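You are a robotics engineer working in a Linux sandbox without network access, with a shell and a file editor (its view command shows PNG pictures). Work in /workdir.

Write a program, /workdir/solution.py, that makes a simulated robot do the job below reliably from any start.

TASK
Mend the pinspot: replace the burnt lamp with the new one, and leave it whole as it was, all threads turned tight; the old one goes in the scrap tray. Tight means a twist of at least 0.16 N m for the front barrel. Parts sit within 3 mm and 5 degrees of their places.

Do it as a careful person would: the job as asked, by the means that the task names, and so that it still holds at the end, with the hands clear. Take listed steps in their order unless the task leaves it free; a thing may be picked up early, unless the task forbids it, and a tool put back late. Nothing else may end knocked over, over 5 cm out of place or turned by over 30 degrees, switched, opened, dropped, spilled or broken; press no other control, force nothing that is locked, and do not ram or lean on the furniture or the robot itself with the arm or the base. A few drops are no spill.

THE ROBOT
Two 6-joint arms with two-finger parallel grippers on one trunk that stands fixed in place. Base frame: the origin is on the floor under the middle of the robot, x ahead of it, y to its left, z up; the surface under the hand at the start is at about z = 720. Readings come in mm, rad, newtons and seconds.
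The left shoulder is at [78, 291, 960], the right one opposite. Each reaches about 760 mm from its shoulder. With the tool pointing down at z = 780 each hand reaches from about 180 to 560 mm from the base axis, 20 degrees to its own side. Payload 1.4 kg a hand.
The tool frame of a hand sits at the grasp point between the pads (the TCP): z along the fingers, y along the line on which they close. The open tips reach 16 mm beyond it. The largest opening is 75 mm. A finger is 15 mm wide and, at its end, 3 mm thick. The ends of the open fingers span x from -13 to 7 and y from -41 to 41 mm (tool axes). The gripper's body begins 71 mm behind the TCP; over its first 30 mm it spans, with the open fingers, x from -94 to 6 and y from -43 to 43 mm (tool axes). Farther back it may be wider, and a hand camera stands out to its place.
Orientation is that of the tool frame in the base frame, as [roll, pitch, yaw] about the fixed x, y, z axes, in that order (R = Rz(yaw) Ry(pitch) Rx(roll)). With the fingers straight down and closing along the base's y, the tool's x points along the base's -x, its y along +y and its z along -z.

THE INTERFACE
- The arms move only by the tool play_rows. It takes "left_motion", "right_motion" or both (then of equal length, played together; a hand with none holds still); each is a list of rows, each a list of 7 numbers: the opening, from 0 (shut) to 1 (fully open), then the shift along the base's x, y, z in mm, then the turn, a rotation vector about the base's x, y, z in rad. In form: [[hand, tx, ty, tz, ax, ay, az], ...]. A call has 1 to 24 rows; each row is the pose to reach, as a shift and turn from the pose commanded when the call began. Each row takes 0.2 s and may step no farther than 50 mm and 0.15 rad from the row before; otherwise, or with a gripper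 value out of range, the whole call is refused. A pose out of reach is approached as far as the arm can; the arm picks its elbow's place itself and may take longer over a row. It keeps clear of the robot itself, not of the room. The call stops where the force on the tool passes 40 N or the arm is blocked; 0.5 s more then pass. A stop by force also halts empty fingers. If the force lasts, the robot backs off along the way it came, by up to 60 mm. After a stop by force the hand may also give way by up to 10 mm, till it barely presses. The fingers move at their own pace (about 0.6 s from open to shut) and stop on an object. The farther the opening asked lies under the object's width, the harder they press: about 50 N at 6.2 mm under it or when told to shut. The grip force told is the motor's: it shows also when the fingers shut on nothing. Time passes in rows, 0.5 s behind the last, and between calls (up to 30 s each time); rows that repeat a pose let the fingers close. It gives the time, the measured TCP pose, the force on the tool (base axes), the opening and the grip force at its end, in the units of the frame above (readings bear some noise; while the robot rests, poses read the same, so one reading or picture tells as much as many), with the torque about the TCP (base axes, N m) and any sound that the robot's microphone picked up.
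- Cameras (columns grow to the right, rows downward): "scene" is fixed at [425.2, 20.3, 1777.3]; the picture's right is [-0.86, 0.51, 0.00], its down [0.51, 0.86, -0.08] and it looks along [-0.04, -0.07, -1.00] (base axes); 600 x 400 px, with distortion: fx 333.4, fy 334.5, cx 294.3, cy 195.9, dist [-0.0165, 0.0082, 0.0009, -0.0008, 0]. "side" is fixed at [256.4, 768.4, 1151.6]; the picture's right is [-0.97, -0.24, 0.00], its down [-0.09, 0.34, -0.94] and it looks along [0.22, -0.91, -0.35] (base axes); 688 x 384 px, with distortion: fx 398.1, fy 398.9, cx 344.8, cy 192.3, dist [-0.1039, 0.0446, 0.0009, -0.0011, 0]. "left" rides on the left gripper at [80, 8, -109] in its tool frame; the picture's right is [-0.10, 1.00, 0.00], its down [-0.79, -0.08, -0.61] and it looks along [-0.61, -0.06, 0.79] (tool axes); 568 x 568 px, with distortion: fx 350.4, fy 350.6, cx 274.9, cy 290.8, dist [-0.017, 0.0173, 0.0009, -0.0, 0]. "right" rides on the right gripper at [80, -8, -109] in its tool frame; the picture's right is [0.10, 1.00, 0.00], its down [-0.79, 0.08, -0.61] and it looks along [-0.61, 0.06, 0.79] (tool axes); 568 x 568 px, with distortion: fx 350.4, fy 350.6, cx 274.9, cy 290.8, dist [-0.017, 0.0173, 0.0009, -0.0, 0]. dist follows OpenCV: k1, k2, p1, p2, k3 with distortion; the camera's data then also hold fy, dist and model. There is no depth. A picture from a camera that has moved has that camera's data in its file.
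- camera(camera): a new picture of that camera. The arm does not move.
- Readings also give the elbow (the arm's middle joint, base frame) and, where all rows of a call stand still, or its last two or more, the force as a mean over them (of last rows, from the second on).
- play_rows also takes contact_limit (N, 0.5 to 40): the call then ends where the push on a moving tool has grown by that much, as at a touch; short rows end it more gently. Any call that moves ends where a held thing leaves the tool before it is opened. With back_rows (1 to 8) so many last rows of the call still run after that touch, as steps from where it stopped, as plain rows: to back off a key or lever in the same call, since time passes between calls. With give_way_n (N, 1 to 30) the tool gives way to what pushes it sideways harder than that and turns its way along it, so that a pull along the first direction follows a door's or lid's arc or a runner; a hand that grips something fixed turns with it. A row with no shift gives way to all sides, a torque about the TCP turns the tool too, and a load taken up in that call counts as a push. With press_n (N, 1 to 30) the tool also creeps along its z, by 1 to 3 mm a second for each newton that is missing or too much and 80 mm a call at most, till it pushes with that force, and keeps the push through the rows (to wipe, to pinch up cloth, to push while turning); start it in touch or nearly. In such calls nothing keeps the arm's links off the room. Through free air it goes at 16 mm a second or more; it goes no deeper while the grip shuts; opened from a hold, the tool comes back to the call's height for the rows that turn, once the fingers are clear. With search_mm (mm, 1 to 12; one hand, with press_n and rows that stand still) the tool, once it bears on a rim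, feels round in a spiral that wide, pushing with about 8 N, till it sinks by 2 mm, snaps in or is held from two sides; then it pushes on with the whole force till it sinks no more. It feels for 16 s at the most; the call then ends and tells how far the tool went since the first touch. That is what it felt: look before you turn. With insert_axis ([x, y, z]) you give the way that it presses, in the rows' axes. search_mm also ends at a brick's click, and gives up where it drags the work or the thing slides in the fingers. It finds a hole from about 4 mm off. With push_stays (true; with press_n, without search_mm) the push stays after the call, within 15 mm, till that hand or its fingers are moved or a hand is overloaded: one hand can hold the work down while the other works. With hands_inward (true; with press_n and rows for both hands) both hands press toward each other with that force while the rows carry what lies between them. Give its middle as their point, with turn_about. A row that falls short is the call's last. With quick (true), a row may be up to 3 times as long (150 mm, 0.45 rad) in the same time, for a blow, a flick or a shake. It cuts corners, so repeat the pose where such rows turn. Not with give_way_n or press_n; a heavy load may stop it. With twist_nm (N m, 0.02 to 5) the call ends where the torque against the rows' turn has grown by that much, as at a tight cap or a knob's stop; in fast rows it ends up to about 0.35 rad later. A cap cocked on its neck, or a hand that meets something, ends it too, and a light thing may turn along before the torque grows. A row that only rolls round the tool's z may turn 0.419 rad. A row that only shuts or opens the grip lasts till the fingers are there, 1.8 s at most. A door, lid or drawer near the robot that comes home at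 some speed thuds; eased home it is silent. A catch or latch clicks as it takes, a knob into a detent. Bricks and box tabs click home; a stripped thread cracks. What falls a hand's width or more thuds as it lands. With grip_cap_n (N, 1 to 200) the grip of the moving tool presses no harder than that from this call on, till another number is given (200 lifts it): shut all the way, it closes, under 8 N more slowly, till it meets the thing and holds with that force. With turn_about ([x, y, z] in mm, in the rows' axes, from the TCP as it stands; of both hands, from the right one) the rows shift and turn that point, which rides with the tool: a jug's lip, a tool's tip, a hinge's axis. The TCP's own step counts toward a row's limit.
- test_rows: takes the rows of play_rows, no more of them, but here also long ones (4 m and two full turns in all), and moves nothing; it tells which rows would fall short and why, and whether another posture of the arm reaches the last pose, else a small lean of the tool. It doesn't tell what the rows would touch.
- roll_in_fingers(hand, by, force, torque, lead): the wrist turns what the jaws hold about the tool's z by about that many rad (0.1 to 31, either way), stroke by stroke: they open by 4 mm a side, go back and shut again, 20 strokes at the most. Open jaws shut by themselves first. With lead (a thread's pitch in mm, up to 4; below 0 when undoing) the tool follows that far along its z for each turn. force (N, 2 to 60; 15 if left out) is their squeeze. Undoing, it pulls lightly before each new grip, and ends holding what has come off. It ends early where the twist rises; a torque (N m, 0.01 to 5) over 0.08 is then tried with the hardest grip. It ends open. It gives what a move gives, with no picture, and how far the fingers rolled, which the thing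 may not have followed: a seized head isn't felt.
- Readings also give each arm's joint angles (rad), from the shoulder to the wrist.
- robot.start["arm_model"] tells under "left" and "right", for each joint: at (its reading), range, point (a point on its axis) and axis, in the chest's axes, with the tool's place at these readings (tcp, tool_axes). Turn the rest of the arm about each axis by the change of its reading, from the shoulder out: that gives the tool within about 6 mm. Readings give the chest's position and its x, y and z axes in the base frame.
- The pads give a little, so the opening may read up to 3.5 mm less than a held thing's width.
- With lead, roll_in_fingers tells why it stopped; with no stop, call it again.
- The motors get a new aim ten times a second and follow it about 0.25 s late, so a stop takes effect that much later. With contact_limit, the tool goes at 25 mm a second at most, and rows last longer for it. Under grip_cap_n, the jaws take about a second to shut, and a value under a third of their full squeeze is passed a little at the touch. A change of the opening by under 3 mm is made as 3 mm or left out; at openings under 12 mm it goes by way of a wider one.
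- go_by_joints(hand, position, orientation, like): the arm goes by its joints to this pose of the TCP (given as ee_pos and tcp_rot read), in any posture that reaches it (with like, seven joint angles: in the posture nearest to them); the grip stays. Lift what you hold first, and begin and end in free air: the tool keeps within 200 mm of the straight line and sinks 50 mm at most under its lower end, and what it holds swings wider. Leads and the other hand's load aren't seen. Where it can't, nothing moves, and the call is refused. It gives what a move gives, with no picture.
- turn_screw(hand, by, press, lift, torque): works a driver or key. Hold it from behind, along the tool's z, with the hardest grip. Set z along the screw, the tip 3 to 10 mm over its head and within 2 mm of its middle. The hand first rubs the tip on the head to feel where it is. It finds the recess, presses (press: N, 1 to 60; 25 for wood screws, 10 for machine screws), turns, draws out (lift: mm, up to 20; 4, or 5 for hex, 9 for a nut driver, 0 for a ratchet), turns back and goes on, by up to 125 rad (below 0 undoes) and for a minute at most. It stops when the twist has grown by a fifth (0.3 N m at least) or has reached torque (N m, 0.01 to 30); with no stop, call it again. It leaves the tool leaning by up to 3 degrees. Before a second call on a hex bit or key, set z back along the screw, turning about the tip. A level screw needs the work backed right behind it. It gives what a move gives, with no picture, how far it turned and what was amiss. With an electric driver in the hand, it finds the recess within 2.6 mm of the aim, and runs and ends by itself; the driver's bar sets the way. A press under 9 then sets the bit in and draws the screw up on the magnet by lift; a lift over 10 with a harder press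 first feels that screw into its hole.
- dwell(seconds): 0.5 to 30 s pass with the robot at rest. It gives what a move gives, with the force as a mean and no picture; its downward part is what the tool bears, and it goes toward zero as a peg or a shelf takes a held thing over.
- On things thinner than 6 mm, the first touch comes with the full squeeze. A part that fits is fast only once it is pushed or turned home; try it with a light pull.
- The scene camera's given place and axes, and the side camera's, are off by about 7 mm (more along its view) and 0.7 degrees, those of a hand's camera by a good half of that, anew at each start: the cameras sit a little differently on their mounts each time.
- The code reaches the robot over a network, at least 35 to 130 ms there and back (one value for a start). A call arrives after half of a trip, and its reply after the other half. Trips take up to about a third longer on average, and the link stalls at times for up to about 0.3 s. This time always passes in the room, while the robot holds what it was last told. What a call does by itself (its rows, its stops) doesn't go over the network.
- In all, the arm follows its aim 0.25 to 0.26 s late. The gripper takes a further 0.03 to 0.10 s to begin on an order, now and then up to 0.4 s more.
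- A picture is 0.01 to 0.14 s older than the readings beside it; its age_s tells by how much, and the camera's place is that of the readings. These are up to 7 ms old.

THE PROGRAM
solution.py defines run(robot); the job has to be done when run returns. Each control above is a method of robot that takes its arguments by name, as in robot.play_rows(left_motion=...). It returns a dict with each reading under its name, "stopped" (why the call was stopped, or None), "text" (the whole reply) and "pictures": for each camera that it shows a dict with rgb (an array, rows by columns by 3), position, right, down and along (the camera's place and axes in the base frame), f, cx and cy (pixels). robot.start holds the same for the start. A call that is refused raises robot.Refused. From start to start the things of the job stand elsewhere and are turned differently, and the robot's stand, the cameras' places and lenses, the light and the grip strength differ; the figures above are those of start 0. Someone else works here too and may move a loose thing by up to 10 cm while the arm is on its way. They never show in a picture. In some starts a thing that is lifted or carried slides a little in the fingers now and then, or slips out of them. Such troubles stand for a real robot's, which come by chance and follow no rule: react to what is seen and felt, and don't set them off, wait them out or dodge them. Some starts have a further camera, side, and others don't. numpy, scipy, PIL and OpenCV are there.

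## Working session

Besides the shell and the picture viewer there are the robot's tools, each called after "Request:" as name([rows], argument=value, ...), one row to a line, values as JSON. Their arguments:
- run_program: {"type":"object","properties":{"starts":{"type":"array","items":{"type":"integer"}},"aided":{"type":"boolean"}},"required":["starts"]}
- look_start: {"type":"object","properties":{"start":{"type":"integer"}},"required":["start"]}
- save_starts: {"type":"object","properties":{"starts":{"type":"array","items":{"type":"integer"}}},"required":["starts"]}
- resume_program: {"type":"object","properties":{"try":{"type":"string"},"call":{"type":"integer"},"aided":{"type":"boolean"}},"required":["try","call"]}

Start 0 reads:
clock: 0.0
left_ee_pos: [288.5, 163.6, 990.6]
left_tcp_rot: [3.126, -0.016, 3.138]
left_force: [-0.5, -0.3, -0.8]
left_ft_torque: [0.02, -0.02, 0.02]
left_opening: 75.0
left_grip_force: 0.0
left_joint angles: [0.468, 0.143, 0.0, 1.632, 1.386, 1.578, 0.464]
left_elbow: [110.9, 273.9, 1221.0]
right_ee_pos: [307.9, -129.3, 989.2]
right_tcp_rot: [-3.14, 0.003, -3.138]
right_force: [-0.1, 0.1, -0.7]
right_ft_torque: [-0.02, 0.03, -0.01]
right_opening: 75.0
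right_grip_force: 0.1
right_joint angles: [0.531, 0.253, 0.0, 1.503, 1.384, 1.573, 0.527]
right_elbow: [134.1, -256.0, 1216.0]
chest position: [0.1, 0.3, 959.8]
chest axes: [[1.0, 0.0, 0.0], [0.0, 1.0, 0.0], [0.0, 0.0, 1.0]]
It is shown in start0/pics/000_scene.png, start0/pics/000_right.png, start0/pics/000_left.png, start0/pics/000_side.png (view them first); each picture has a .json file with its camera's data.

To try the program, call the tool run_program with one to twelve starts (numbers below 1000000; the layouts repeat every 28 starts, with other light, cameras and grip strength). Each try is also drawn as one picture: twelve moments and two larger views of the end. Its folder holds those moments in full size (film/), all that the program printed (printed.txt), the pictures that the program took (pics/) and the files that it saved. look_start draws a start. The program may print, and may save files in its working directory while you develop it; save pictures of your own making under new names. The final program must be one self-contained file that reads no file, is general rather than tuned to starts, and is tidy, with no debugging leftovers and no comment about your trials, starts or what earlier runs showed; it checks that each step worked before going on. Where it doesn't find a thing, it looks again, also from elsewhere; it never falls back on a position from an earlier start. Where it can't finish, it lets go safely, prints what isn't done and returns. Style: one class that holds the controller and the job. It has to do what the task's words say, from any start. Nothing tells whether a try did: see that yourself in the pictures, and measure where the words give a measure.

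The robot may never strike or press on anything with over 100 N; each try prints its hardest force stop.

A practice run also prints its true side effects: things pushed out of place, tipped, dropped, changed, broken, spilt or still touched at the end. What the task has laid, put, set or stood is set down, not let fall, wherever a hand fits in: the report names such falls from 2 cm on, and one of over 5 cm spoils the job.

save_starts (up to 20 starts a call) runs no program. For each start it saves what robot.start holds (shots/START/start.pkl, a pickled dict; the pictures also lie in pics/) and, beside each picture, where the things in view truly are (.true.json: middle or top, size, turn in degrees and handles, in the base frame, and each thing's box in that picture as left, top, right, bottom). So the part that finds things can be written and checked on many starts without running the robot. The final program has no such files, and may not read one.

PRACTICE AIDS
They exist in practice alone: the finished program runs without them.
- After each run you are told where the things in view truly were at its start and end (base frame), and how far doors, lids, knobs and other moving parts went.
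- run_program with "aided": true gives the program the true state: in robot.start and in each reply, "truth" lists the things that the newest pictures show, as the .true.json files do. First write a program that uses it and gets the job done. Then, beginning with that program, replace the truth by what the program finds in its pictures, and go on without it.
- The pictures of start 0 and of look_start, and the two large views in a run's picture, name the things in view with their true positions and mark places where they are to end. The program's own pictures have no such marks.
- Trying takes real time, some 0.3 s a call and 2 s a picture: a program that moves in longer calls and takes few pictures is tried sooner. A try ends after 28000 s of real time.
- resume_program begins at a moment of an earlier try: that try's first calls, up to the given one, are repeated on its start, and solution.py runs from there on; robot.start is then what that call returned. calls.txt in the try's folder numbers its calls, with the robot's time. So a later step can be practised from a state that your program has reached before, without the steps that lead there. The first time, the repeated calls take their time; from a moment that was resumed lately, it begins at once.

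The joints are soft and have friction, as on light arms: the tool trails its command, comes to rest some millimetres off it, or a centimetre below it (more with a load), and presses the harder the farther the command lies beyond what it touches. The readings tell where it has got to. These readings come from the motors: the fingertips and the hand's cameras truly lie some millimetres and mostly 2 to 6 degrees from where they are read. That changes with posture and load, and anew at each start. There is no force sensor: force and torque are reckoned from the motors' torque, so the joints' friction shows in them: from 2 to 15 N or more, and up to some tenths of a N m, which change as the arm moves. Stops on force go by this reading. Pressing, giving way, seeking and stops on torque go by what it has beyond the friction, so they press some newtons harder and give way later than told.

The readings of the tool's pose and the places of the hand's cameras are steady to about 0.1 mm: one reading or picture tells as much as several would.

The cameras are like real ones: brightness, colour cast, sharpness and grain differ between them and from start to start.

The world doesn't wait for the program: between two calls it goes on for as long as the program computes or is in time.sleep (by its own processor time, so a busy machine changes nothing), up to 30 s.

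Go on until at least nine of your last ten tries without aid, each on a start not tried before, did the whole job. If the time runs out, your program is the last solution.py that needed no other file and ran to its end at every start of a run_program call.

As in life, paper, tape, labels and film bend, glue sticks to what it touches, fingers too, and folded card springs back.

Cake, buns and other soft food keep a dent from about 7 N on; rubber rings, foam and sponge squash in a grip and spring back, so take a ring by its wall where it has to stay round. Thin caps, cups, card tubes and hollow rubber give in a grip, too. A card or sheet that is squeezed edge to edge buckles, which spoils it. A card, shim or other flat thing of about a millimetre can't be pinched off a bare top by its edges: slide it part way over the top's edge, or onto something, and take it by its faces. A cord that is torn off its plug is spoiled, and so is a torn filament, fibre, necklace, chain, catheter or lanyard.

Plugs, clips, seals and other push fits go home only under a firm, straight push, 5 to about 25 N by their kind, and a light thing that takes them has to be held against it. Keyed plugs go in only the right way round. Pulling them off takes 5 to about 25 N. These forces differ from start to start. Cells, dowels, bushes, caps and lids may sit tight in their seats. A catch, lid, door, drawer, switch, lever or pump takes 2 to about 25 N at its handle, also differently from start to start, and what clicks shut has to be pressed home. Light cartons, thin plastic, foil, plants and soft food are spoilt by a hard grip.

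```bash
cd /workdir; ls -laR . | head -50; for f in start0/pics/*.json; do echo $f; cat $f; echo; done; nproc; free -g; python3 -c "import cv2, numpy, scipy; print(cv2.__version__, numpy.__version__, scipy.__version__)"
```

```text
.:
total 16
drwxr-xr-x  4 agent agent 4096 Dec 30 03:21 .
drwxr-xr-x 22 root  root  4096 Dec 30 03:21 ..
drwxr-xr-x  2 agent agent 4096 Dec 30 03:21 pics
drwxr-xr-x  3 agent agent 4096 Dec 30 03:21 start0

./pics:
total 8
drwxr-xr-x 2 agent agent 4096 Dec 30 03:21 .
drwxr-xr-x 4 agent agent 4096 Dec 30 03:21 ..

./start0:
total 12
drwxr-xr-x 3 agent agent 4096 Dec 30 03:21 .
drwxr-xr-x 4 agent agent 4096 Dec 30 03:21 ..
drwxr-xr-x 2 agent agent 4096 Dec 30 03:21 pics

./start0/pics:
total 1528
drwxr-xr-x 2 agent agent   4096 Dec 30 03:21 .
drwxr-xr-x 3 agent agent   4096 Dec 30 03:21 ..
-rw-r--r-- 1 agent agent    270 Jan  1  1970 000_left.json
-rw-r--r-- 1 agent agent 429672 Jan  1  1970 000_left.png
-rw-r--r-- 1 agent agent    270 Jan  1  1970 000_right.json
-rw-r--r-- 1 agent agent 351466 Jan  1  1970 000_right.png
-rw-r--r-- 1 agent agent    274 Jan  1  1970 000_scene.json
-rw-r--r-- 1 agent agent 377011 Jan  1  1970 000_scene.png
-rw-r--r-- 1 agent agent    275 Jan  1  1970 000_side.json
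-rw-r--r-- 1 agent agent 375562 Jan  1  1970 000_side.png
start0/pics/000_left.json
{"position": [209.8, 169.0, 1101.5], "right": [0.1018, 0.9947, 0.0134], "down": [0.7965, -0.0896, 0.598], "along": [0.596, -0.0502, -0.8015], "f": 350.4, "cx": 274.9, "cy": 290.8, "fy": 350.6, "dist": [-0.017, 0.0173, 0.0009, -0.0, 0], "model": "radial", "age_s": 0.028}
start0/pics/000_right.json
{"position": [226.7, -137.6, 1098.8], "right": [-0.1003, 0.995, -0.0013], "down": [0.7857, 0.08, 0.6135], "along": [0.6105, 0.0606, -0.7897], "f": 350.4, "cx": 274.9, "cy": 290.8, "fy": 350.6, "dist": [-0.017, 0.0173, 0.0009, -0.0, 0], "model": "radial", "age_s": 0.049}
start0/pics/000_scene.json
{"position": [425.2, 20.3, 1777.3], "right": [-0.8601, 0.5101, 0.0], "down": [0.5084, 0.8573, -0.0815], "along": [-0.0416, -0.0701, -0.9967], "f": 333.4, "cx": 294.3, "cy": 195.9, "fy": 334.5, "dist": [-0.0165, 0.0082, 0.0009, -0.0008, 0], "model": "radial", "age_s": 0.036}
start0/pics/000_side.json
{"position": [256.4, 768.4, 1151.6], "right": [-0.9707, -0.2403, 0.0], "down": [-0.085, 0.3434, -0.9353], "along": [0.2248, -0.9079, -0.3538], "f": 398.1, "cx": 344.8, "cy": 192.3, "fy": 398.9, "dist": [-0.1039, 0.0446, 0.0009, -0.0011, 0], "model": "radial", "age_s": 0.034}
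2
               total        used        free      shared  buff/cache   available
Mem:               3           0           3           0           0           3
Swap:              0           0           0
4.12.0 2.3.5 1.16.1
```

View /workdir/start0/pics/000_scene.png

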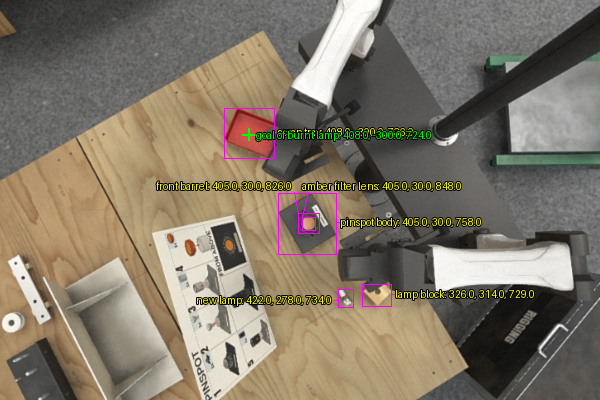

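View /workdir/start0/pics/000_right.png

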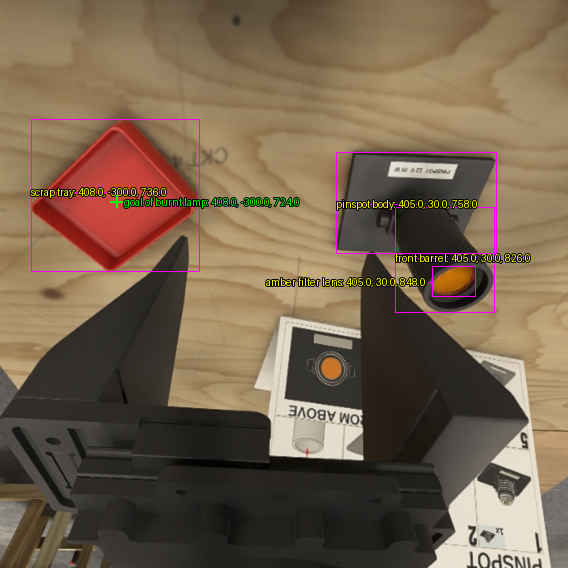

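View /workdir/start0/pics/000_left.png

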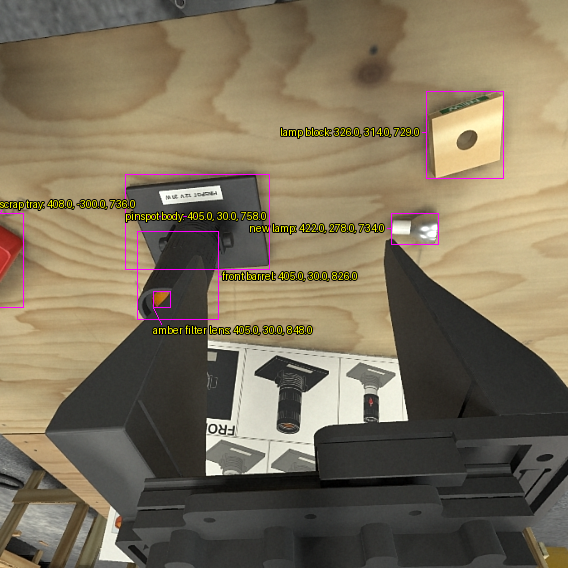

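View /workdir/start0/pics/000_side.png

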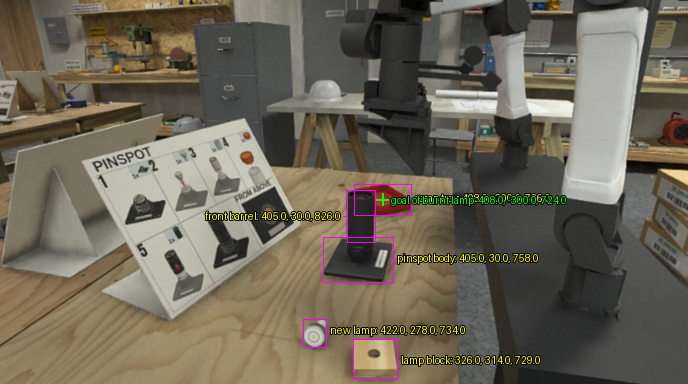

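Request:
save_starts(starts=[0,1,2,3,4,5,6,7,8,9,10,11,12,13,14,15,16,17,18,19])

```text
shots/0: start.pkl, pics/000_scene.true.json, pics/000_right.true.json, pics/000_left.true.json, pics/000_side.true.json
shots/1: start.pkl, pics/000_scene.true.json, pics/000_right.true.json, pics/000_left.true.json, pics/000_side.true.json
shots/2: start.pkl, pics/000_scene.true.json, pics/000_right.true.json, pics/000_left.true.json, pics/000_side.true.json
shots/3: start.pkl, pics/000_scene.true.json, pics/000_right.true.json, pics/000_left.true.json, pics/000_side.true.json
shots/4: start.pkl, pics/000_scene.true.json, pics/000_right.true.json, pics/000_left.true.json, pics/000_side.true.json
shots/5: start.pkl, pics/000_scene.true.json, pics/000_right.true.json, pics/000_left.true.json, pics/000_side.true.json
shots/6: start.pkl, pics/000_scene.true.json, pics/000_right.true.json, pics/000_left.true.json, pics/000_side.true.json
shots/7: start.pkl, pics/000_scene.true.json, pics/000_right.true.json, pics/000_left.true.json, pics/000_side.true.json
shots/8: start.pkl, pics/000_scene.true.json, pics/000_right.true.json, pics/000_left.true.json, pics/000_side.true.json
shots/9: start.pkl, pics/000_scene.true.json, pics/000_right.true.json, pics/000_left.true.json, pics/000_side.true.json
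shots/10: start.pkl, pics/000_scene.true.json, pics/000_right.true.json, pics/000_left.true.json, pics/000_side.true.json
shots/11: start.pkl, pics/000_scene.true.json, pics/000_right.true.json, pics/000_left.true.json, pics/000_side.true.json
shots/12: start.pkl, pics/000_scene.true.json, pics/000_right.true.json, pics/000_left.true.json, pics/000_side.true.json
shots/13: start.pkl, pics/000_scene.true.json, pics/000_right.true.json, pics/000_left.true.json, pics/000_side.true.json
shots/14: start.pkl, pics/000_scene.true.json, pics/000_right.true.json, pics/000_left.true.json, pics/000_side.true.json
shots/15: start.pkl, pics/000_scene.true.json, pics/000_right.true.json, pics/000_left.true.json, pics/000_side.true.json
shots/16: start.pkl, pics/000_scene.true.json, pics/000_right.true.json, pics/000_left.true.json, pics/000_side.true.json
shots/17: start.pkl, pics/000_scene.true.json, pics/000_right.true.json, pics/000_left.true.json, pics/000_side.true.json
shots/18: start.pkl, pics/000_scene.true.json, pics/000_right.true.json, pics/000_left.true.json, pics/000_side.true.json
shots/19: start.pkl, pics/000_scene.true.json, pics/000_right.true.json, pics/000_left.true.json, pics/000_side.true.json
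```

```bash
cd /workdir; ls -R shots | head -40; ls pics | head -20
```

```text
shots:
0
1
10
11
12
13
14
15
16
17
18
19
2
3
4
5
6
7
8
9

shots/0:
pics
start.pkl

shots/0/pics:
000_left.json
000_left.png
000_left.true.json
000_right.json
000_right.png
000_right.true.json
000_scene.json
000_scene.png
000_scene.true.json
000_side.json
000_side.png
000_side.true.json
```

Request:
save_starts(starts=[20,21,22,23,24,25,26,27])

```text
shots/20: start.pkl, pics/000_scene.true.json, pics/000_right.true.json, pics/000_left.true.json, pics/000_side.true.json
shots/21: start.pkl, pics/000_scene.true.json, pics/000_right.true.json, pics/000_left.true.json, pics/000_side.true.json
shots/22: start.pkl, pics/000_scene.true.json, pics/000_right.true.json, pics/000_left.true.json, pics/000_side.true.json
shots/23: start.pkl, pics/000_scene.true.json, pics/000_right.true.json, pics/000_left.true.json, pics/000_side.true.json
shots/24: start.pkl, pics/000_scene.true.json, pics/000_right.true.json, pics/000_left.true.json, pics/000_side.true.json
shots/25: start.pkl, pics/000_scene.true.json, pics/000_right.true.json, pics/000_left.true.json, pics/000_side.true.json
shots/26: start.pkl, pics/000_scene.true.json, pics/000_right.true.json, pics/000_left.true.json, pics/000_side.true.json
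shots/27: start.pkl, pics/000_scene.true.json, pics/000_right.true.json, pics/000_left.true.json, pics/000_side.true.json
```

```bash
cd /workdir; cat shots/0/pics/000_scene.true.json; echo; cat shots/0/pics/000_left.true.json; echo; python3 -c "
import pickle
d=pickle.load(open('shots/0/start.pkl','rb'))
for k,v in d.items():
    if k=='pictures':
        for c,p in v.items(): print(c,{kk:(vv if kk!='rgb' else vv.shape) for kk,vv in p.items()})
    else: print(k,':',v)
"
```

```text
{"time_s": 0.0, "things": [{"name": "amber filter lens", "centre": [405.0, 30.0, 848.0], "size": [45.0, 45.0, 20.0], "yaw": -90.0, "tilt": 0, "foot_top_z": [838.0, 858.0], "box": [302, 217, 315, 230]}, {"name": "new lamp", "centre": [422.0, 278.0, 734.0], "size": [34.0, 34.0, 47.0], "yaw": -62.0, "tilt": 75, "foot_top_z": [709.0, 758.0], "box": [338, 289, 353, 307]}, {"name": "front barrel", "centre": [405.0, 30.0, 826.0], "size": [56.0, 56.0, 92.0], "yaw": -90.0, "tilt": 0, "foot_top_z": [780.0, 872.0], "box": [298, 213, 319, 233]}, {"name": "scrap tray", "top": [408.0, -300.0, 724.0], "size": [140.0, 100.0], "yaw": -52.0}, {"name": "pinspot body", "centre": [405.0, 30.0, 758.0], "size": [150.0, 120.0, 76.0], "yaw": -90.0, "tilt": 0, "foot_top_z": [720.0, 796.0], "box": [278, 193, 336, 254]}, {"name": "lamp block", "centre": [326.0, 314.0, 729.0], "size": [60.0, 60.0, 18.0], "yaw": -77.0, "tilt": 0, "foot_top_z": [720.0, 738.0], "box": [362, 284, 391, 306]}, {"name": "scrap tray", "centre": [408.0, -300.0, 736.0], "size": [150.0, 110.0, 32.0], "yaw": -52.0, "tilt": 0, "foot_top_z": [720.0, 752.0], "box": [224, 108, 274, 158]}]}
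{"time_s": 0.0, "things": [{"name": "amber filter lens", "centre": [405.0, 30.0, 848.0], "size": [45.0, 45.0, 20.0], "yaw": -90.0, "tilt": 0, "foot_top_z": [838.0, 858.0], "box": [153, 291, 170, 307]}, {"name": "new lamp", "centre": [422.0, 278.0, 734.0], "size": [34.0, 34.0, 47.0], "yaw": -62.0, "tilt": 75, "foot_top_z": [709.0, 758.0], "box": [391, 213, 438, 244]}, {"name": "front barrel", "centre": [405.0, 30.0, 826.0], "size": [56.0, 56.0, 92.0], "yaw": -90.0, "tilt": 0, "foot_top_z": [780.0, 872.0], "box": [137, 231, 218, 319]}, {"name": "scrap tray", "top": [408.0, -300.0, 724.0], "size": [140.0, 100.0], "yaw": -52.0}, {"name": "pinspot body", "centre": [405.0, 30.0, 758.0], "size": [150.0, 120.0, 76.0], "yaw": -90.0, "tilt": 0, "foot_top_z": [720.0, 796.0], "box": [125, 174, 269, 269]}, {"name": "lamp block", "centre": [326.0, 314.0, 729.0], "size": [60.0, 60.0, 18.0], "yaw": -77.0, "tilt": 0, "foot_top_z": [720.0, 738.0], "box": [426, 91, 503, 178]}, {"name": "scrap tray", "centre": [408.0, -300.0, 736.0], "size": [150.0, 110.0, 32.0], "yaw": -52.0, "tilt": 0, "foot_top_z": [720.0, 752.0], "box": [-20, 213, 23, 307]}]}
stopped : None
text : clock: 0.0
left_ee_pos: [288.5, 163.6, 990.6]
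left_tcp_rot: [3.126, -0.016, 3.138]
left_force: [-0.5, -0.3, -0.8]
left_ft_torque: [0.02, -0.02, 0.02]
left_opening: 75.0
left_grip_force: 0.0
left_joint angles: [0.468, 0.143, 0.0, 1.632, 1.386, 1.578, 0.464]
left_elbow: [110.9, 273.9, 1221.0]
right_ee_pos: [307.9, -129.3, 989.2]
right_tcp_rot: [-3.14, 0.003, -3.138]
right_force: [-0.1, 0.1, -0.7]
right_ft_torque: [-0.02, 0.03, -0.01]
right_opening: 75.0
right_grip_force: 0.1
right_joint angles: [0.531, 0.253, 0.0, 1.503, 1.384, 1.573, 0.527]
right_elbow: [134.1, -256.0, 1216.0]
chest position: [0.1, 0.3, 959.8]
chest axes: [[1.0, 0.0, 0.0], [0.0, 1.0, 0.0], [0.0, 0.0, 1.0]]
clock : 0.0
left_ee_pos : [288.5, 163.6, 990.6]
left_tcp_rot : [3.126, -0.016, 3.138]
left_force : [-0.5, -0.3, -0.8]
left_ft_torque : [0.02, -0.02, 0.02]
left_opening : 75.0
left_grip_force : 0.0
left_joint angles : [0.468, 0.143, 0.0, 1.632, 1.386, 1.578, 0.464]
left_elbow : [110.9, 273.9, 1221.0]
right_ee_pos : [307.9, -129.3, 989.2]
right_tcp_rot : [-3.14, 0.003, -3.138]
right_force : [-0.1, 0.1, -0.7]
right_ft_torque : [-0.02, 0.03, -0.01]
right_opening : 75.0
right_grip_force : 0.1
right_joint angles : [0.531, 0.253, 0.0, 1.503, 1.384, 1.573, 0.527]
right_elbow : [134.1, -256.0, 1216.0]
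chest position : [0.1, 0.3, 959.8]
chest axes : [[1.0, 0.0, 0.0], [0.0, 1.0, 0.0], [0.0, 0.0, 1.0]]
scene {'position': array([ 425.2,   20.3, 1777.3]), 'right': array([-0.8601,  0.5101,  0.    ]), 'down': array([ 0.5084,  0.8573, -0.0815]), 'along': array([-0.0416, -0.0701, -0.9967]), 'f': 333.4, 'cx': 294.3, 'cy': 195.9, 'fy': 334.5, 'dist': array([-0.0165,  0.0082,  0.0009, -0.0008,  0.    ]), 'model': 'radial', 'age_s': 0.036, 'rgb': (400, 600, 3)}
right {'position': array([ 226.7, -137.6, 1098.8]), 'right': array([-0.1003,  0.995 , -0.0013]), 'down': array([0.7857, 0.08  , 0.6135]), 'along': array([ 0.6105,  0.0606, -0.7897]), 'f': 350.4, 'cx': 274.9, 'cy': 290.8, 'fy': 350.6, 'dist': array([-0.017 ,  0.0173,  0.0009, -0.    ,  0.    ]), 'model': 'radial', 'age_s': 0.049, 'rgb': (568, 568, 3)}
left {'position': array([ 209.8,  169. , 1101.5]), 'right': array([0.1018, 0.9947, 0.0134]), 'down': array([ 0.7965, -0.0896,  0.598 ]), 'along': array([ 0.596 , -0.0502, -0.8015]), 'f': 350.4, 'cx': 274.9, 'cy': 290.8, 'fy': 350.6, 'dist': array([-0.017 ,  0.0173,  0.0009, -0.    ,  0.    ]), 'model': 'radial', 'age_s': 0.028, 'rgb': (568, 568, 3)}
side {'position': array([ 256.4,  768.4, 1151.6]), 'right': array([-0.9707, -0.2403,  0.    ]), 'down': array([-0.085 ,  0.3434, -0.9353]), 'along': array([ 0.2248, -0.9079, -0.3538]), 'f': 398.1, 'cx': 344.8, 'cy': 192.3, 'fy': 398.9, 'dist': array([-0.1039,  0.0446,  0.0009, -0.0011,  0.    ]), 'model': 'radial', 'age_s': 0.034, 'rgb': (384, 688, 3)}
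arm_model : {'left': {'at': [0.46827, 0.14312, 0.0, 1.63276, 1.38632, 1.57743, 0.46478], 'range': [[-2.58309, 3.01942], [-1.53589, 2.05949], [0.0, 0.0], [0.03491, 3.05433], [-1.53589, 1.53589], [0.03491, 3.10669], [-2.05949, 2.05949]], 'point': [[60.0, 300.0, -40.9], [77.8, 291.0, 0.0], [77.8, 291.0, 0.0], [111.5, 273.9, 261.3], [336.4, 160.2, 270.1], [370.3, 143.1, 195.3], [334.5, 161.4, 160.9]], 'axis': [[0.0, 0.0, -1.0], [0.4513, 0.8924, 0.0], [0.0, 0.0, 0.0], [0.4513, 0.8924, 0.0], [0.4513, 0.8924, 0.0], [0.8922, -0.4512, -0.0207], [0.0155, -0.0152, 0.9998]], 'slides': [False, False, False, False, False, False, False], 'tcp': [288.5, 163.6, 30.6], 'tool_axes': [[-0.9999, 0.0035, 0.0155], [0.0037, 0.9999, 0.0151], [-0.0155, 0.0152, -0.9998]]}, 'right': {'at': [0.53058, 0.25272, 0.0, 1.50238, 1.38457, 1.57289, 0.52709], 'range': [[-2.58309, 3.01942], [-1.53589, 2.05949], [0.0, 0.0], [0.03491, 3.05433], [-1.53589, 1.53589], [0.03491, 3.10669], [-2.05949, 2.05949]], 'point': [[60.0, -300.0, -40.9], [77.2, -289.9, 0.0], [77.2, -289.9, 0.0], [134.2, -256.5, 255.6], [351.4, -129.0, 269.7], [385.6, -109.0, 195.8], [351.6, -129.0, 160.4]], 'axis': [[0.0, 0.0, 1.0], [-0.506, 0.8625, 0.0], [0.0, 0.0, 0.0], [-0.506, 0.8625, 0.0], [-0.506, 0.8625, 0.0], [-0.8625, -0.506, -0.0019], [0.0027, -0.0009, -1.0]], 'slides': [False, False, False, False, False, False, False], 'tcp': [308.0, -129.3, 29.3], 'tool_axes': [[-1.0, -0.0035, -0.0027], [-0.0035, 1.0, -0.0009], [0.0027, -0.0009, -1.0]]}}
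```

```bash
cd /workdir; cat > summ.py <<'E'
import json,glob,pickle
for s in range(28):
    T={}
    for f in glob.glob(f'shots/{s}/pics/*.true.json'):
        for t in json.load(open(f))['things']:
            if 'centre' in t: T[t['name']]=t
    d=pickle.load(open(f'shots/{s}/start.pkl','rb'))
    print('---',s,list(d['pictures']), d['left_ee_pos'], d['right_ee_pos'], d['chest position'], d['pictures']['scene']['position'], d['pictures']['scene']['rgb'].shape, d['pictures']['left']['rgb'].shape, d['pictures']['left']['f'])
    for n in sorted(T):
        t=T[n]; print('   ',n,t['centre'],t['size'],t['yaw'],t['tilt'])
E
python3 summ.py
```

```text
--- 0 ['scene', 'right', 'left', 'side'] [288.5, 163.6, 990.6] [307.9, -129.3, 989.2] [0.1, 0.3, 959.8] [ 425.2   20.3 1777.3] (400, 600, 3) (568, 568, 3) 350.4
    amber filter lens [405.0, 30.0, 848.0] [45.0, 45.0, 20.0] -90.0 0
    front barrel [405.0, 30.0, 826.0] [56.0, 56.0, 92.0] -90.0 0
    lamp block [326.0, 314.0, 729.0] [60.0, 60.0, 18.0] -77.0 0
    new lamp [422.0, 278.0, 734.0] [34.0, 34.0, 47.0] -62.0 75
    pinspot body [405.0, 30.0, 758.0] [150.0, 120.0, 76.0] -90.0 0
    scrap tray [408.0, -300.0, 736.0] [150.0, 110.0, 32.0] -52.0 0
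--- 1 ['scene', 'right', 'left', 'side'] [302.5, 139.2, 989.3] [296.7, -151.1, 989.2] [-0.1, 0.0, 960.1] [  18.3  222.2 2042.5] (400, 600, 3) (568, 568, 3) 350.4
    amber filter lens [455.0, -20.0, 848.0] [45.0, 45.0, 20.0] -90.0 0
    front barrel [455.0, -20.0, 826.0] [56.0, 56.0, 92.0] -90.0 0
    lamp block [398.0, 225.0, 729.0] [60.0, 60.0, 18.0] -118.0 0
    new lamp [438.0, 264.0, 733.0] [34.0, 34.0, 47.0] 97.0 75
    pinspot body [455.0, -20.0, 758.0] [150.0, 120.0, 76.0] -90.0 0
    pinspot leaflet [679.0, -52.0, 853.0] [420.0, 193.0, 265.0] -94.0 0
    scrap tray [390.0, -321.0, 736.0] [150.0, 110.0, 32.0] -61.0 0
--- 2 ['scene', 'right', 'left', 'side'] [261.3, 86.6, 989.3] [358.9, -214.3, 988.8] [-0.0, 0.1, 960.1] [ 290.2 -282.9 1700.6] (400, 600, 3) (568, 568, 3) 350.4
    amber filter lens [455.0, -20.0, 848.0] [45.0, 45.0, 20.0] -90.0 0
    front barrel [455.0, -20.0, 826.0] [56.0, 56.0, 92.0] -90.0 0
    lamp block [383.0, 156.0, 729.0] [60.0, 60.0, 18.0] -62.0 0
    new lamp [523.0, 154.0, 734.0] [34.0, 34.0, 47.0] 116.0 75
    pinspot body [455.0, -20.0, 758.0] [150.0, 120.0, 76.0] -90.0 0
    scrap tray [459.0, -298.0, 736.0] [150.0, 110.0, 32.0] -62.0 0
--- 3 ['scene', 'right', 'left', 'side'] [298.9, 148.0, 1023.4] [289.9, -166.6, 989.2] [0.0, 0.1, 960.0] [ 253.6  -46.3 1738.1] (400, 600, 3) (568, 568, 3) 350.4
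    amber filter lens [455.0, -20.0, 848.0] [45.0, 45.0, 20.0] -90.0 0
    front barrel [455.0, -20.0, 826.0] [56.0, 56.0, 92.0] -90.0 0
    lamp block [490.0, 154.0, 729.0] [60.0, 60.0, 18.0] -90.0 0
    new lamp [574.0, 183.0, 733.0] [34.0, 34.0, 47.0] -162.0 75
    pinspot body [455.0, -20.0, 758.0] [150.0, 120.0, 76.0] -90.0 0
    scrap tray [347.0, -197.0, 736.0] [150.0, 110.0, 32.0] -93.0 0
--- 4 ['scene', 'right', 'left', 'side'] [291.5, 163.4, 989.4] [262.0, -73.1, 989.4] [0.1, 0.0, 960.1] [  43.9  310.9 1710.8] (400, 600, 3) (568, 568, 3) 350.4
    amber filter lens [355.0, 30.0, 848.0] [45.0, 45.0, 20.0] -90.0 0
    front barrel [355.0, 30.0, 826.0] [56.0, 56.0, 92.0] -90.0 0
    lamp block [280.0, 180.0, 729.0] [60.0, 60.0, 18.0] -79.0 0
    new lamp [411.0, 350.0, 734.0] [34.0, 34.0, 47.0] 86.0 75
    pinspot body [355.0, 30.0, 758.0] [150.0, 120.0, 76.0] -90.0 0
    pinspot leaflet [577.0, 121.0, 853.0] [420.0, 193.0, 265.0] -90.0 0
    scrap tray [283.0, -200.0, 736.0] [150.0, 110.0, 32.0] -95.0 0
--- 5 ['scene', 'right', 'left', 'side'] [294.5, 157.6, 989.7] [303.9, -128.8, 990.5] [-0.0, -0.1, 960.1] [ 343.7 -253.7 2028. ] (400, 600, 3) (568, 568, 3) 350.4
    amber filter lens [505.0, 30.0, 848.0] [45.0, 45.0, 20.0] -90.0 0
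    front barrel [505.0, 30.0, 826.0] [56.0, 56.0, 92.0] -90.0 0
    lamp block [516.0, 350.0, 729.0] [60.0, 60.0, 18.0] -121.0 0
    new lamp [447.0, 225.0, 733.0] [34.0, 34.0, 47.0] 120.0 75
    pinspot body [505.0, 30.0, 758.0] [150.0, 120.0, 76.0] -90.0 0
    scrap tray [445.0, -190.0, 736.0] [150.0, 110.0, 32.0] -113.0 0
--- 6 ['scene', 'right', 'left', 'side'] [270.5, 44.7, 1014.2] [306.4, -248.1, 989.0] [0.0, -0.0, 960.0] [ 369.9 -254.5 1793.1] (400, 600, 3) (568, 568, 3) 350.4
    amber filter lens [505.0, -70.0, 848.0] [45.0, 45.0, 20.0] -90.0 0
    front barrel [505.0, -70.0, 826.0] [56.0, 56.0, 92.0] -90.0 0
    lamp block [477.0, 256.0, 729.0] [60.0, 60.0, 18.0] -90.0 0
    new lamp [396.0, 46.0, 734.0] [34.0, 34.0, 47.0] -113.0 75
    pinspot body [505.0, -70.0, 758.0] [150.0, 120.0, 76.0] -90.0 0
    scrap tray [452.0, -355.0, 736.0] [150.0, 110.0, 32.0] -91.0 0
--- 7 ['scene', 'right', 'left', 'side'] [281.2, 176.7, 989.4] [314.5, -116.6, 989.1] [0.1, 0.1, 960.0] [  30.8  256.5 2011. ] (400, 600, 3) (568, 568, 3) 350.4
    amber filter lens [505.0, 30.0, 848.0] [45.0, 45.0, 20.0] -90.0 0
    front barrel [505.0, 30.0, 826.0] [56.0, 56.0, 92.0] -90.0 0
    lamp block [517.0, 294.0, 729.0] [60.0, 60.0, 18.0] -99.0 0
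    new lamp [495.0, 205.0, 734.0] [34.0, 34.0, 47.0] -145.0 75
    pinspot body [505.0, 30.0, 758.0] [150.0, 120.0, 76.0] -90.0 0
    scrap tray [400.0, -177.0, 736.0] [150.0, 110.0, 32.0] -86.0 0
--- 8 ['scene', 'right', 'left', 'side'] [303.0, 141.1, 989.8] [310.5, -120.7, 989.2] [-0.0, 0.1, 959.9] [  24.1 -184.6 1997.5] (400, 600, 3) (568, 568, 3) 350.4
    amber filter lens [455.0, 30.0, 848.0] [45.0, 45.0, 20.0] -90.0 0
    front barrel [455.0, 30.0, 826.0] [56.0, 56.0, 92.0] -90.0 0
    lamp block [595.0, 304.0, 729.0] [60.0, 60.0, 18.0] -106.0 0
    new lamp [618.0, 90.0, 734.0] [34.0, 34.0, 47.0] -52.0 75
    pinspot body [455.0, 30.0, 758.0] [150.0, 120.0, 76.0] -90.0 0
    scrap tray [460.0, -256.0, 736.0] [150.0, 110.0, 32.0] -82.0 0
--- 9 ['scene', 'right', 'left', 'side'] [296.3, 152.8, 989.6] [306.1, -125.9, 989.5] [-0.0, 0.1, 960.0] [ 637.4   68.  2059.4] (400, 600, 3) (568, 568, 3) 350.4
    amber filter lens [355.0, 30.0, 848.0] [45.0, 45.0, 20.0] -90.0 0
    front barrel [355.0, 30.0, 826.0] [56.0, 56.0, 92.0] -90.0 0
    lamp block [378.0, 349.0, 729.0] [60.0, 60.0, 18.0] -110.0 0
    new lamp [497.0, 179.0, 734.0] [34.0, 34.0, 47.0] -151.0 75
    pinspot body [355.0, 30.0, 758.0] [150.0, 120.0, 76.0] -90.0 0
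    pinspot leaflet [579.0, -105.0, 853.0] [420.0, 193.0, 265.0] -82.0 0
    scrap tray [326.0, -274.0, 736.0] [150.0, 110.0, 32.0] -113.0 0
--- 10 ['scene', 'right', 'left', 'side'] [255.1, 94.9, 1022.1] [260.2, -86.4, 1009.7] [0.0, 0.1, 960.0] [  10.6    7.  2083.4] (400, 600, 3) (568, 568, 3) 350.4
    amber filter lens [405.0, 30.0, 848.0] [45.0, 45.0, 20.0] -90.0 0
    front barrel [405.0, 30.0, 826.0] [56.0, 56.0, 92.0] -90.0 0
    lamp block [436.0, 294.0, 729.0] [60.0, 60.0, 18.0] -117.0 0
    new lamp [535.0, 275.0, 734.0] [34.0, 34.0, 47.0] -20.0 75
    pinspot body [405.0, 30.0, 758.0] [150.0, 120.0, 76.0] -90.0 0
    scrap tray [477.0, -284.0, 736.0] [150.0, 110.0, 32.0] -80.0 0
--- 11 ['scene', 'right', 'left', 'side'] [266.7, 68.1, 989.3] [334.7, -208.2, 988.9] [-0.0, -0.1, 959.9] [ 177.8 -226.6 1727.9] (400, 600, 3) (568, 568, 3) 350.4
    amber filter lens [505.0, -70.0, 848.0] [45.0, 45.0, 20.0] -90.0 0
    front barrel [505.0, -70.0, 826.0] [56.0, 56.0, 92.0] -90.0 0
    lamp block [504.0, 214.0, 729.0] [60.0, 60.0, 18.0] -99.0 0
    new lamp [455.0, 43.0, 733.0] [34.0, 34.0, 47.0] -106.0 75
    pinspot body [505.0, -70.0, 758.0] [150.0, 120.0, 76.0] -90.0 0
    scrap tray [441.0, -392.0, 736.0] [150.0, 110.0, 32.0] -61.0 0
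--- 12 ['scene', 'right', 'left', 'side'] [295.6, 154.9, 989.5] [295.4, -155.3, 989.5] [-0.0, 0.1, 959.9] [ 157.5 -147.  1675.8] (400, 600, 3) (568, 568, 3) 350.4
    amber filter lens [505.0, 30.0, 848.0] [45.0, 45.0, 20.0] -90.0 0
    front barrel [505.0, 30.0, 826.0] [56.0, 56.0, 92.0] -90.0 0
    lamp block [513.0, 312.0, 729.0] [60.0, 60.0, 18.0] -102.0 0
    new lamp [619.0, 159.0, 733.0] [34.0, 34.0, 47.0] -23.0 75
    pinspot body [505.0, 30.0, 758.0] [150.0, 120.0, 76.0] -90.0 0
    scrap tray [525.0, -307.0, 736.0] [150.0, 110.0, 32.0] -82.0 0
--- 13 ['scene', 'right', 'left', 'side'] [272.3, 38.2, 989.6] [292.4, -161.9, 1014.6] [0.0, -0.0, 959.8] [ 516.5 -319.  1724.7] (400, 600, 3) (568, 568, 3) 350.4
    amber filter lens [505.0, -70.0, 848.0] [45.0, 45.0, 20.0] -90.0 0
    front barrel [505.0, -70.0, 826.0] [56.0, 56.0, 92.0] -90.0 0
    new lamp [377.0, 82.0, 734.0] [34.0, 34.0, 47.0] -5.0 75
    pinspot body [505.0, -70.0, 758.0] [150.0, 120.0, 76.0] -90.0 0
    scrap tray [450.0, -357.0, 736.0] [150.0, 110.0, 32.0] -88.0 0
--- 14 ['scene', 'right', 'left', 'side'] [298.8, 149.6, 989.6] [313.3, -113.9, 988.9] [0.1, -0.1, 960.1] [ 505.4 -154.8 1750.1] (400, 600, 3) (568, 568, 3) 350.4
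    amber filter lens [405.0, 30.0, 848.0] [45.0, 45.0, 20.0] -90.0 0
    front barrel [405.0, 30.0, 826.0] [56.0, 56.0, 92.0] -90.0 0
    lamp block [330.0, 243.0, 729.0] [60.0, 60.0, 18.0] -114.0 0
    new lamp [407.0, 350.0, 733.0] [34.0, 34.0, 47.0] 129.0 75
    pinspot body [405.0, 30.0, 758.0] [150.0, 120.0, 76.0] -90.0 0
    pinspot leaflet [683.0, -55.0, 853.0] [420.0, 193.0, 265.0] -95.0 0
    scrap tray [347.0, -256.0, 736.0] [150.0, 110.0, 32.0] -100.0 0
--- 15 ['scene', 'right', 'left', 'side'] [292.4, 164.3, 989.8] [257.6, -91.8, 1010.2] [-0.1, -0.1, 960.0] [ 241.  -181.  1646.5] (400, 600, 3) (568, 568, 3) 350.4
    amber filter lens [505.0, 30.0, 848.0] [45.0, 45.0, 20.0] -90.0 0
    front barrel [505.0, 30.0, 826.0] [56.0, 56.0, 92.0] -90.0 0
    new lamp [525.0, 167.0, 734.0] [34.0, 34.0, 47.0] 132.0 75
    pinspot body [505.0, 30.0, 758.0] [150.0, 120.0, 76.0] -90.0 0
    scrap tray [471.0, -205.0, 736.0] [150.0, 110.0, 32.0] -105.0 0
--- 16 ['scene', 'right', 'left', 'side'] [305.2, 139.8, 990.6] [241.0, -126.4, 1033.4] [0.1, -0.0, 960.1] [ 275.7  -79.  1692.8] (400, 600, 3) (568, 568, 3) 350.4
    amber filter lens [455.0, -20.0, 848.0] [45.0, 45.0, 20.0] -90.0 0
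    front barrel [455.0, -20.0, 826.0] [56.0, 56.0, 92.0] -90.0 0
    lamp block [422.0, 317.0, 729.0] [60.0, 60.0, 18.0] -90.0 0
    new lamp [509.0, 201.0, 734.0] [34.0, 34.0, 47.0] 162.0 75
    pinspot body [455.0, -20.0, 758.0] [150.0, 120.0, 76.0] -90.0 0
    scrap tray [500.0, -230.0, 736.0] [150.0, 110.0, 32.0] -123.0 0
--- 17 ['scene', 'right', 'left', 'side'] [287.7, 171.0, 989.6] [310.7, -124.7, 989.5] [0.2, 0.1, 959.9] [ 315.3  140.7 1660.7] (400, 600, 3) (568, 568, 3) 350.4
    amber filter lens [505.0, 30.0, 848.0] [45.0, 45.0, 20.0] -90.0 0
    front barrel [505.0, 30.0, 826.0] [56.0, 56.0, 92.0] -90.0 0
    lamp block [513.0, 337.0, 729.0] [60.0, 60.0, 18.0] -72.0 0
    new lamp [584.0, 153.0, 734.0] [34.0, 34.0, 47.0] -142.0 75
    pinspot body [505.0, 30.0, 758.0] [150.0, 120.0, 76.0] -90.0 0
    scrap tray [506.0, -167.0, 736.0] [150.0, 110.0, 32.0] -105.0 0
--- 18 ['scene', 'right', 'left', 'side'] [299.1, 146.9, 989.6] [252.8, -102.3, 1014.8] [0.1, 0.1, 960.0] [ 278.2 -160.7 1689.8] (400, 600, 3) (568, 568, 3) 350.4
    amber filter lens [505.0, 30.0, 848.0] [45.0, 45.0, 20.0] -90.0 0
    front barrel [505.0, 30.0, 826.0] [56.0, 56.0, 92.0] -90.0 0
    lamp block [582.0, 352.0, 729.0] [60.0, 60.0, 18.0] -119.0 0
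    new lamp [458.0, 191.0, 734.0] [34.0, 34.0, 47.0] -177.0 75
    pinspot body [505.0, 30.0, 758.0] [150.0, 120.0, 76.0] -90.0 0
    scrap tray [481.0, -217.0, 736.0] [150.0, 110.0, 32.0] -99.0 0
--- 19 ['scene', 'right', 'left', 'side'] [270.6, 46.4, 989.9] [301.1, -254.3, 989.2] [0.1, 0.1, 960.1] [ 453.  -301.5 1756.6] (400, 600, 3) (568, 568, 3) 350.4
    amber filter lens [505.0, -120.0, 848.0] [45.0, 45.0, 20.0] -90.0 0
    front barrel [505.0, -120.0, 826.0] [56.0, 56.0, 92.0] -90.0 0
    new lamp [439.0, 115.0, 734.0] [34.0, 34.0, 47.0] -162.0 75
    pinspot body [505.0, -120.0, 758.0] [150.0, 120.0, 76.0] -90.0 0
    scrap tray [448.0, -441.0, 736.0] [150.0, 110.0, 32.0] -113.0 0
--- 20 ['scene', 'right', 'left', 'side'] [316.6, 234.7, 989.0] [266.4, -60.0, 989.1] [-0.0, 0.0, 959.9] [ 381.3 -128.7 1753.2] (400, 600, 3) (568, 568, 3) 350.4
    amber filter lens [455.0, 80.0, 848.0] [45.0, 45.0, 20.0] -90.0 0
    front barrel [455.0, 80.0, 826.0] [56.0, 56.0, 92.0] -90.0 0
    lamp block [490.0, 412.0, 729.0] [60.0, 60.0, 18.0] -87.0 0
    new lamp [492.0, 310.0, 733.0] [34.0, 34.0, 47.0] 117.0 75
    pinspot body [455.0, 80.0, 758.0] [150.0, 120.0, 76.0] -90.0 0
    pinspot leaflet [673.0, 157.0, 853.0] [420.0, 193.0, 265.0] -95.0 0
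    scrap tray [397.0, -220.0, 736.0] [150.0, 110.0, 32.0] -98.0 0
--- 21 ['scene', 'right', 'left', 'side'] [287.3, 173.0, 989.4] [255.7, -95.3, 1021.7] [0.0, 0.3, 959.9] [ 300.3  -22.5 1668.7] (400, 600, 3) (568, 568, 3) 350.4
    amber filter lens [505.0, 30.0, 848.0] [45.0, 45.0, 20.0] -90.0 0
    front barrel [505.0, 30.0, 826.0] [56.0, 56.0, 92.0] -90.0 0
    new lamp [406.0, 195.0, 734.0] [34.0, 34.0, 47.0] -162.0 75
    pinspot body [505.0, 30.0, 758.0] [150.0, 120.0, 76.0] -90.0 0
    scrap tray [467.0, -158.0, 736.0] [150.0, 110.0, 32.0] -114.0 0
--- 22 ['scene', 'right', 'left', 'side'] [284.9, 176.2, 1015.7] [263.0, -82.5, 989.2] [0.1, 0.1, 960.0] [ 114.7 -111.1 1701.7] (400, 600, 3) (568, 568, 3) 350.4
    amber filter lens [455.0, 30.0, 848.0] [45.0, 45.0, 20.0] -90.0 0
    front barrel [455.0, 30.0, 826.0] [56.0, 56.0, 92.0] -90.0 0
    lamp block [404.0, 207.0, 729.0] [60.0, 60.0, 18.0] -101.0 0
    new lamp [303.0, 311.0, 734.0] [34.0, 34.0, 47.0] -118.0 75
    pinspot body [455.0, 30.0, 758.0] [150.0, 120.0, 76.0] -90.0 0
    scrap tray [517.0, -248.0, 736.0] [150.0, 110.0, 32.0] -85.0 0
--- 23 ['scene', 'right', 'left', 'side'] [295.4, 154.0, 989.3] [255.3, -88.5, 989.8] [0.1, -0.1, 959.9] [ 356.9 -342.5 1672.6] (400, 600, 3) (568, 568, 3) 350.4
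    amber filter lens [505.0, 30.0, 848.0] [45.0, 45.0, 20.0] -90.0 0
    front barrel [505.0, 30.0, 826.0] [56.0, 56.0, 92.0] -90.0 0
    lamp block [478.0, 349.0, 729.0] [60.0, 60.0, 18.0] -78.0 0
    new lamp [363.0, 112.0, 734.0] [34.0, 34.0, 47.0] 174.0 75
    pinspot body [505.0, 30.0, 758.0] [150.0, 120.0, 76.0] -90.0 0
    scrap tray [459.0, -229.0, 736.0] [150.0, 110.0, 32.0] -129.0 0
--- 24 ['scene', 'right', 'left', 'side'] [304.2, 253.5, 989.0] [268.5, -48.5, 989.5] [-0.0, -0.1, 960.1] [ -32.1  217.9 2033.8] (400, 600, 3) (568, 568, 3) 350.4
    amber filter lens [405.0, 80.0, 848.0] [45.0, 45.0, 20.0] -90.0 0
    front barrel [405.0, 80.0, 826.0] [56.0, 56.0, 92.0] -90.0 0
    lamp block [387.0, 281.0, 729.0] [60.0, 60.0, 18.0] -83.0 0
    new lamp [411.0, 362.0, 733.0] [34.0, 34.0, 47.0] -139.0 75
    pinspot body [405.0, 80.0, 758.0] [150.0, 120.0, 76.0] -90.0 0
    pinspot leaflet [617.0, 201.0, 853.0] [420.0, 193.0, 265.0] -85.0 0
    scrap tray [453.0, -183.0, 736.0] [150.0, 110.0, 32.0] -83.0 0
--- 25 ['scene', 'right', 'left', 'side'] [318.9, 232.2, 989.1] [270.6, -33.5, 989.6] [0.0, 0.0, 960.0] [ 422.3  -61.  1728.8] (400, 600, 3) (568, 568, 3) 350.4
    amber filter lens [405.0, 130.0, 848.0] [45.0, 45.0, 20.0] -90.0 0
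    front barrel [405.0, 130.0, 826.0] [56.0, 56.0, 92.0] -90.0 0
    lamp block [412.0, 415.0, 729.0] [60.0, 60.0, 18.0] -87.0 0
    new lamp [508.0, 222.0, 733.0] [34.0, 34.0, 47.0] 129.0 75
    pinspot body [405.0, 130.0, 758.0] [150.0, 120.0, 76.0] -90.0 0
    scrap tray [307.0, -166.0, 736.0] [150.0, 110.0, 32.0] -77.0 0
--- 26 ['scene', 'right', 'left', 'side'] [309.7, 124.6, 989.9] [264.0, -75.4, 989.3] [-0.0, 0.1, 960.0] [ 458.  -245.4 1680.1] (400, 600, 3) (568, 568, 3) 350.4
    amber filter lens [455.0, 30.0, 848.0] [45.0, 45.0, 20.0] -90.0 0
    front barrel [455.0, 30.0, 826.0] [56.0, 56.0, 92.0] -90.0 0
    lamp block [626.0, 285.0, 729.0] [60.0, 60.0, 18.0] -118.0 0
    new lamp [409.0, 187.0, 734.0] [34.0, 34.0, 47.0] -151.0 75
    pinspot body [455.0, 30.0, 758.0] [150.0, 120.0, 76.0] -90.0 0
    scrap tray [437.0, -250.0, 736.0] [150.0, 110.0, 32.0] -93.0 0
--- 27 ['scene', 'right', 'left', 'side'] [338.2, 204.9, 989.7] [248.6, -110.6, 1032.4] [-0.1, 0.3, 960.0] [ 253.   194.5 1742.4] (400, 600, 3) (568, 568, 3) 350.4
    amber filter lens [505.0, 30.0, 848.0] [45.0, 45.0, 20.0] -90.0 0
    front barrel [505.0, 30.0, 826.0] [56.0, 56.0, 92.0] -90.0 0
    lamp block [439.0, 334.0, 729.0] [60.0, 60.0, 18.0] -76.0 0
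    new lamp [397.0, 363.0, 733.0] [34.0, 34.0, 47.0] -167.0 75
    pinspot body [505.0, 30.0, 758.0] [150.0, 120.0, 76.0] -90.0 0
```

```bash
cd /workdir; mkdir -p v; python3 -c "
from PIL import Image
import numpy as np
ims=[Image.open(f'shots/{s}/pics/000_side.png') for s in range(12)]
W,H=ims[0].size
o=Image.new('RGB',(W*3,H*4))
for i,m in enumerate(ims): o.paste(m,((i%3)*W,(i//3)*H))
o.save('v/side.png')
ims=[Image.open(f'shots/{s}/pics/000_scene.png') for s in range(12)]
W,H=ims[0].size
o=Image.new('RGB',(W*3,H*4))
for i,m in enumerate(ims): o.paste(m,((i%3)*W,(i//3)*H))
o.save('v/scene.png')
m=Image.open('shots/0/pics/000_side.png').crop((70,100,430,384)).resize((1440,1136),Image.LANCZOS); m.save('v/a.png')
"
```

```text
(no output)
```

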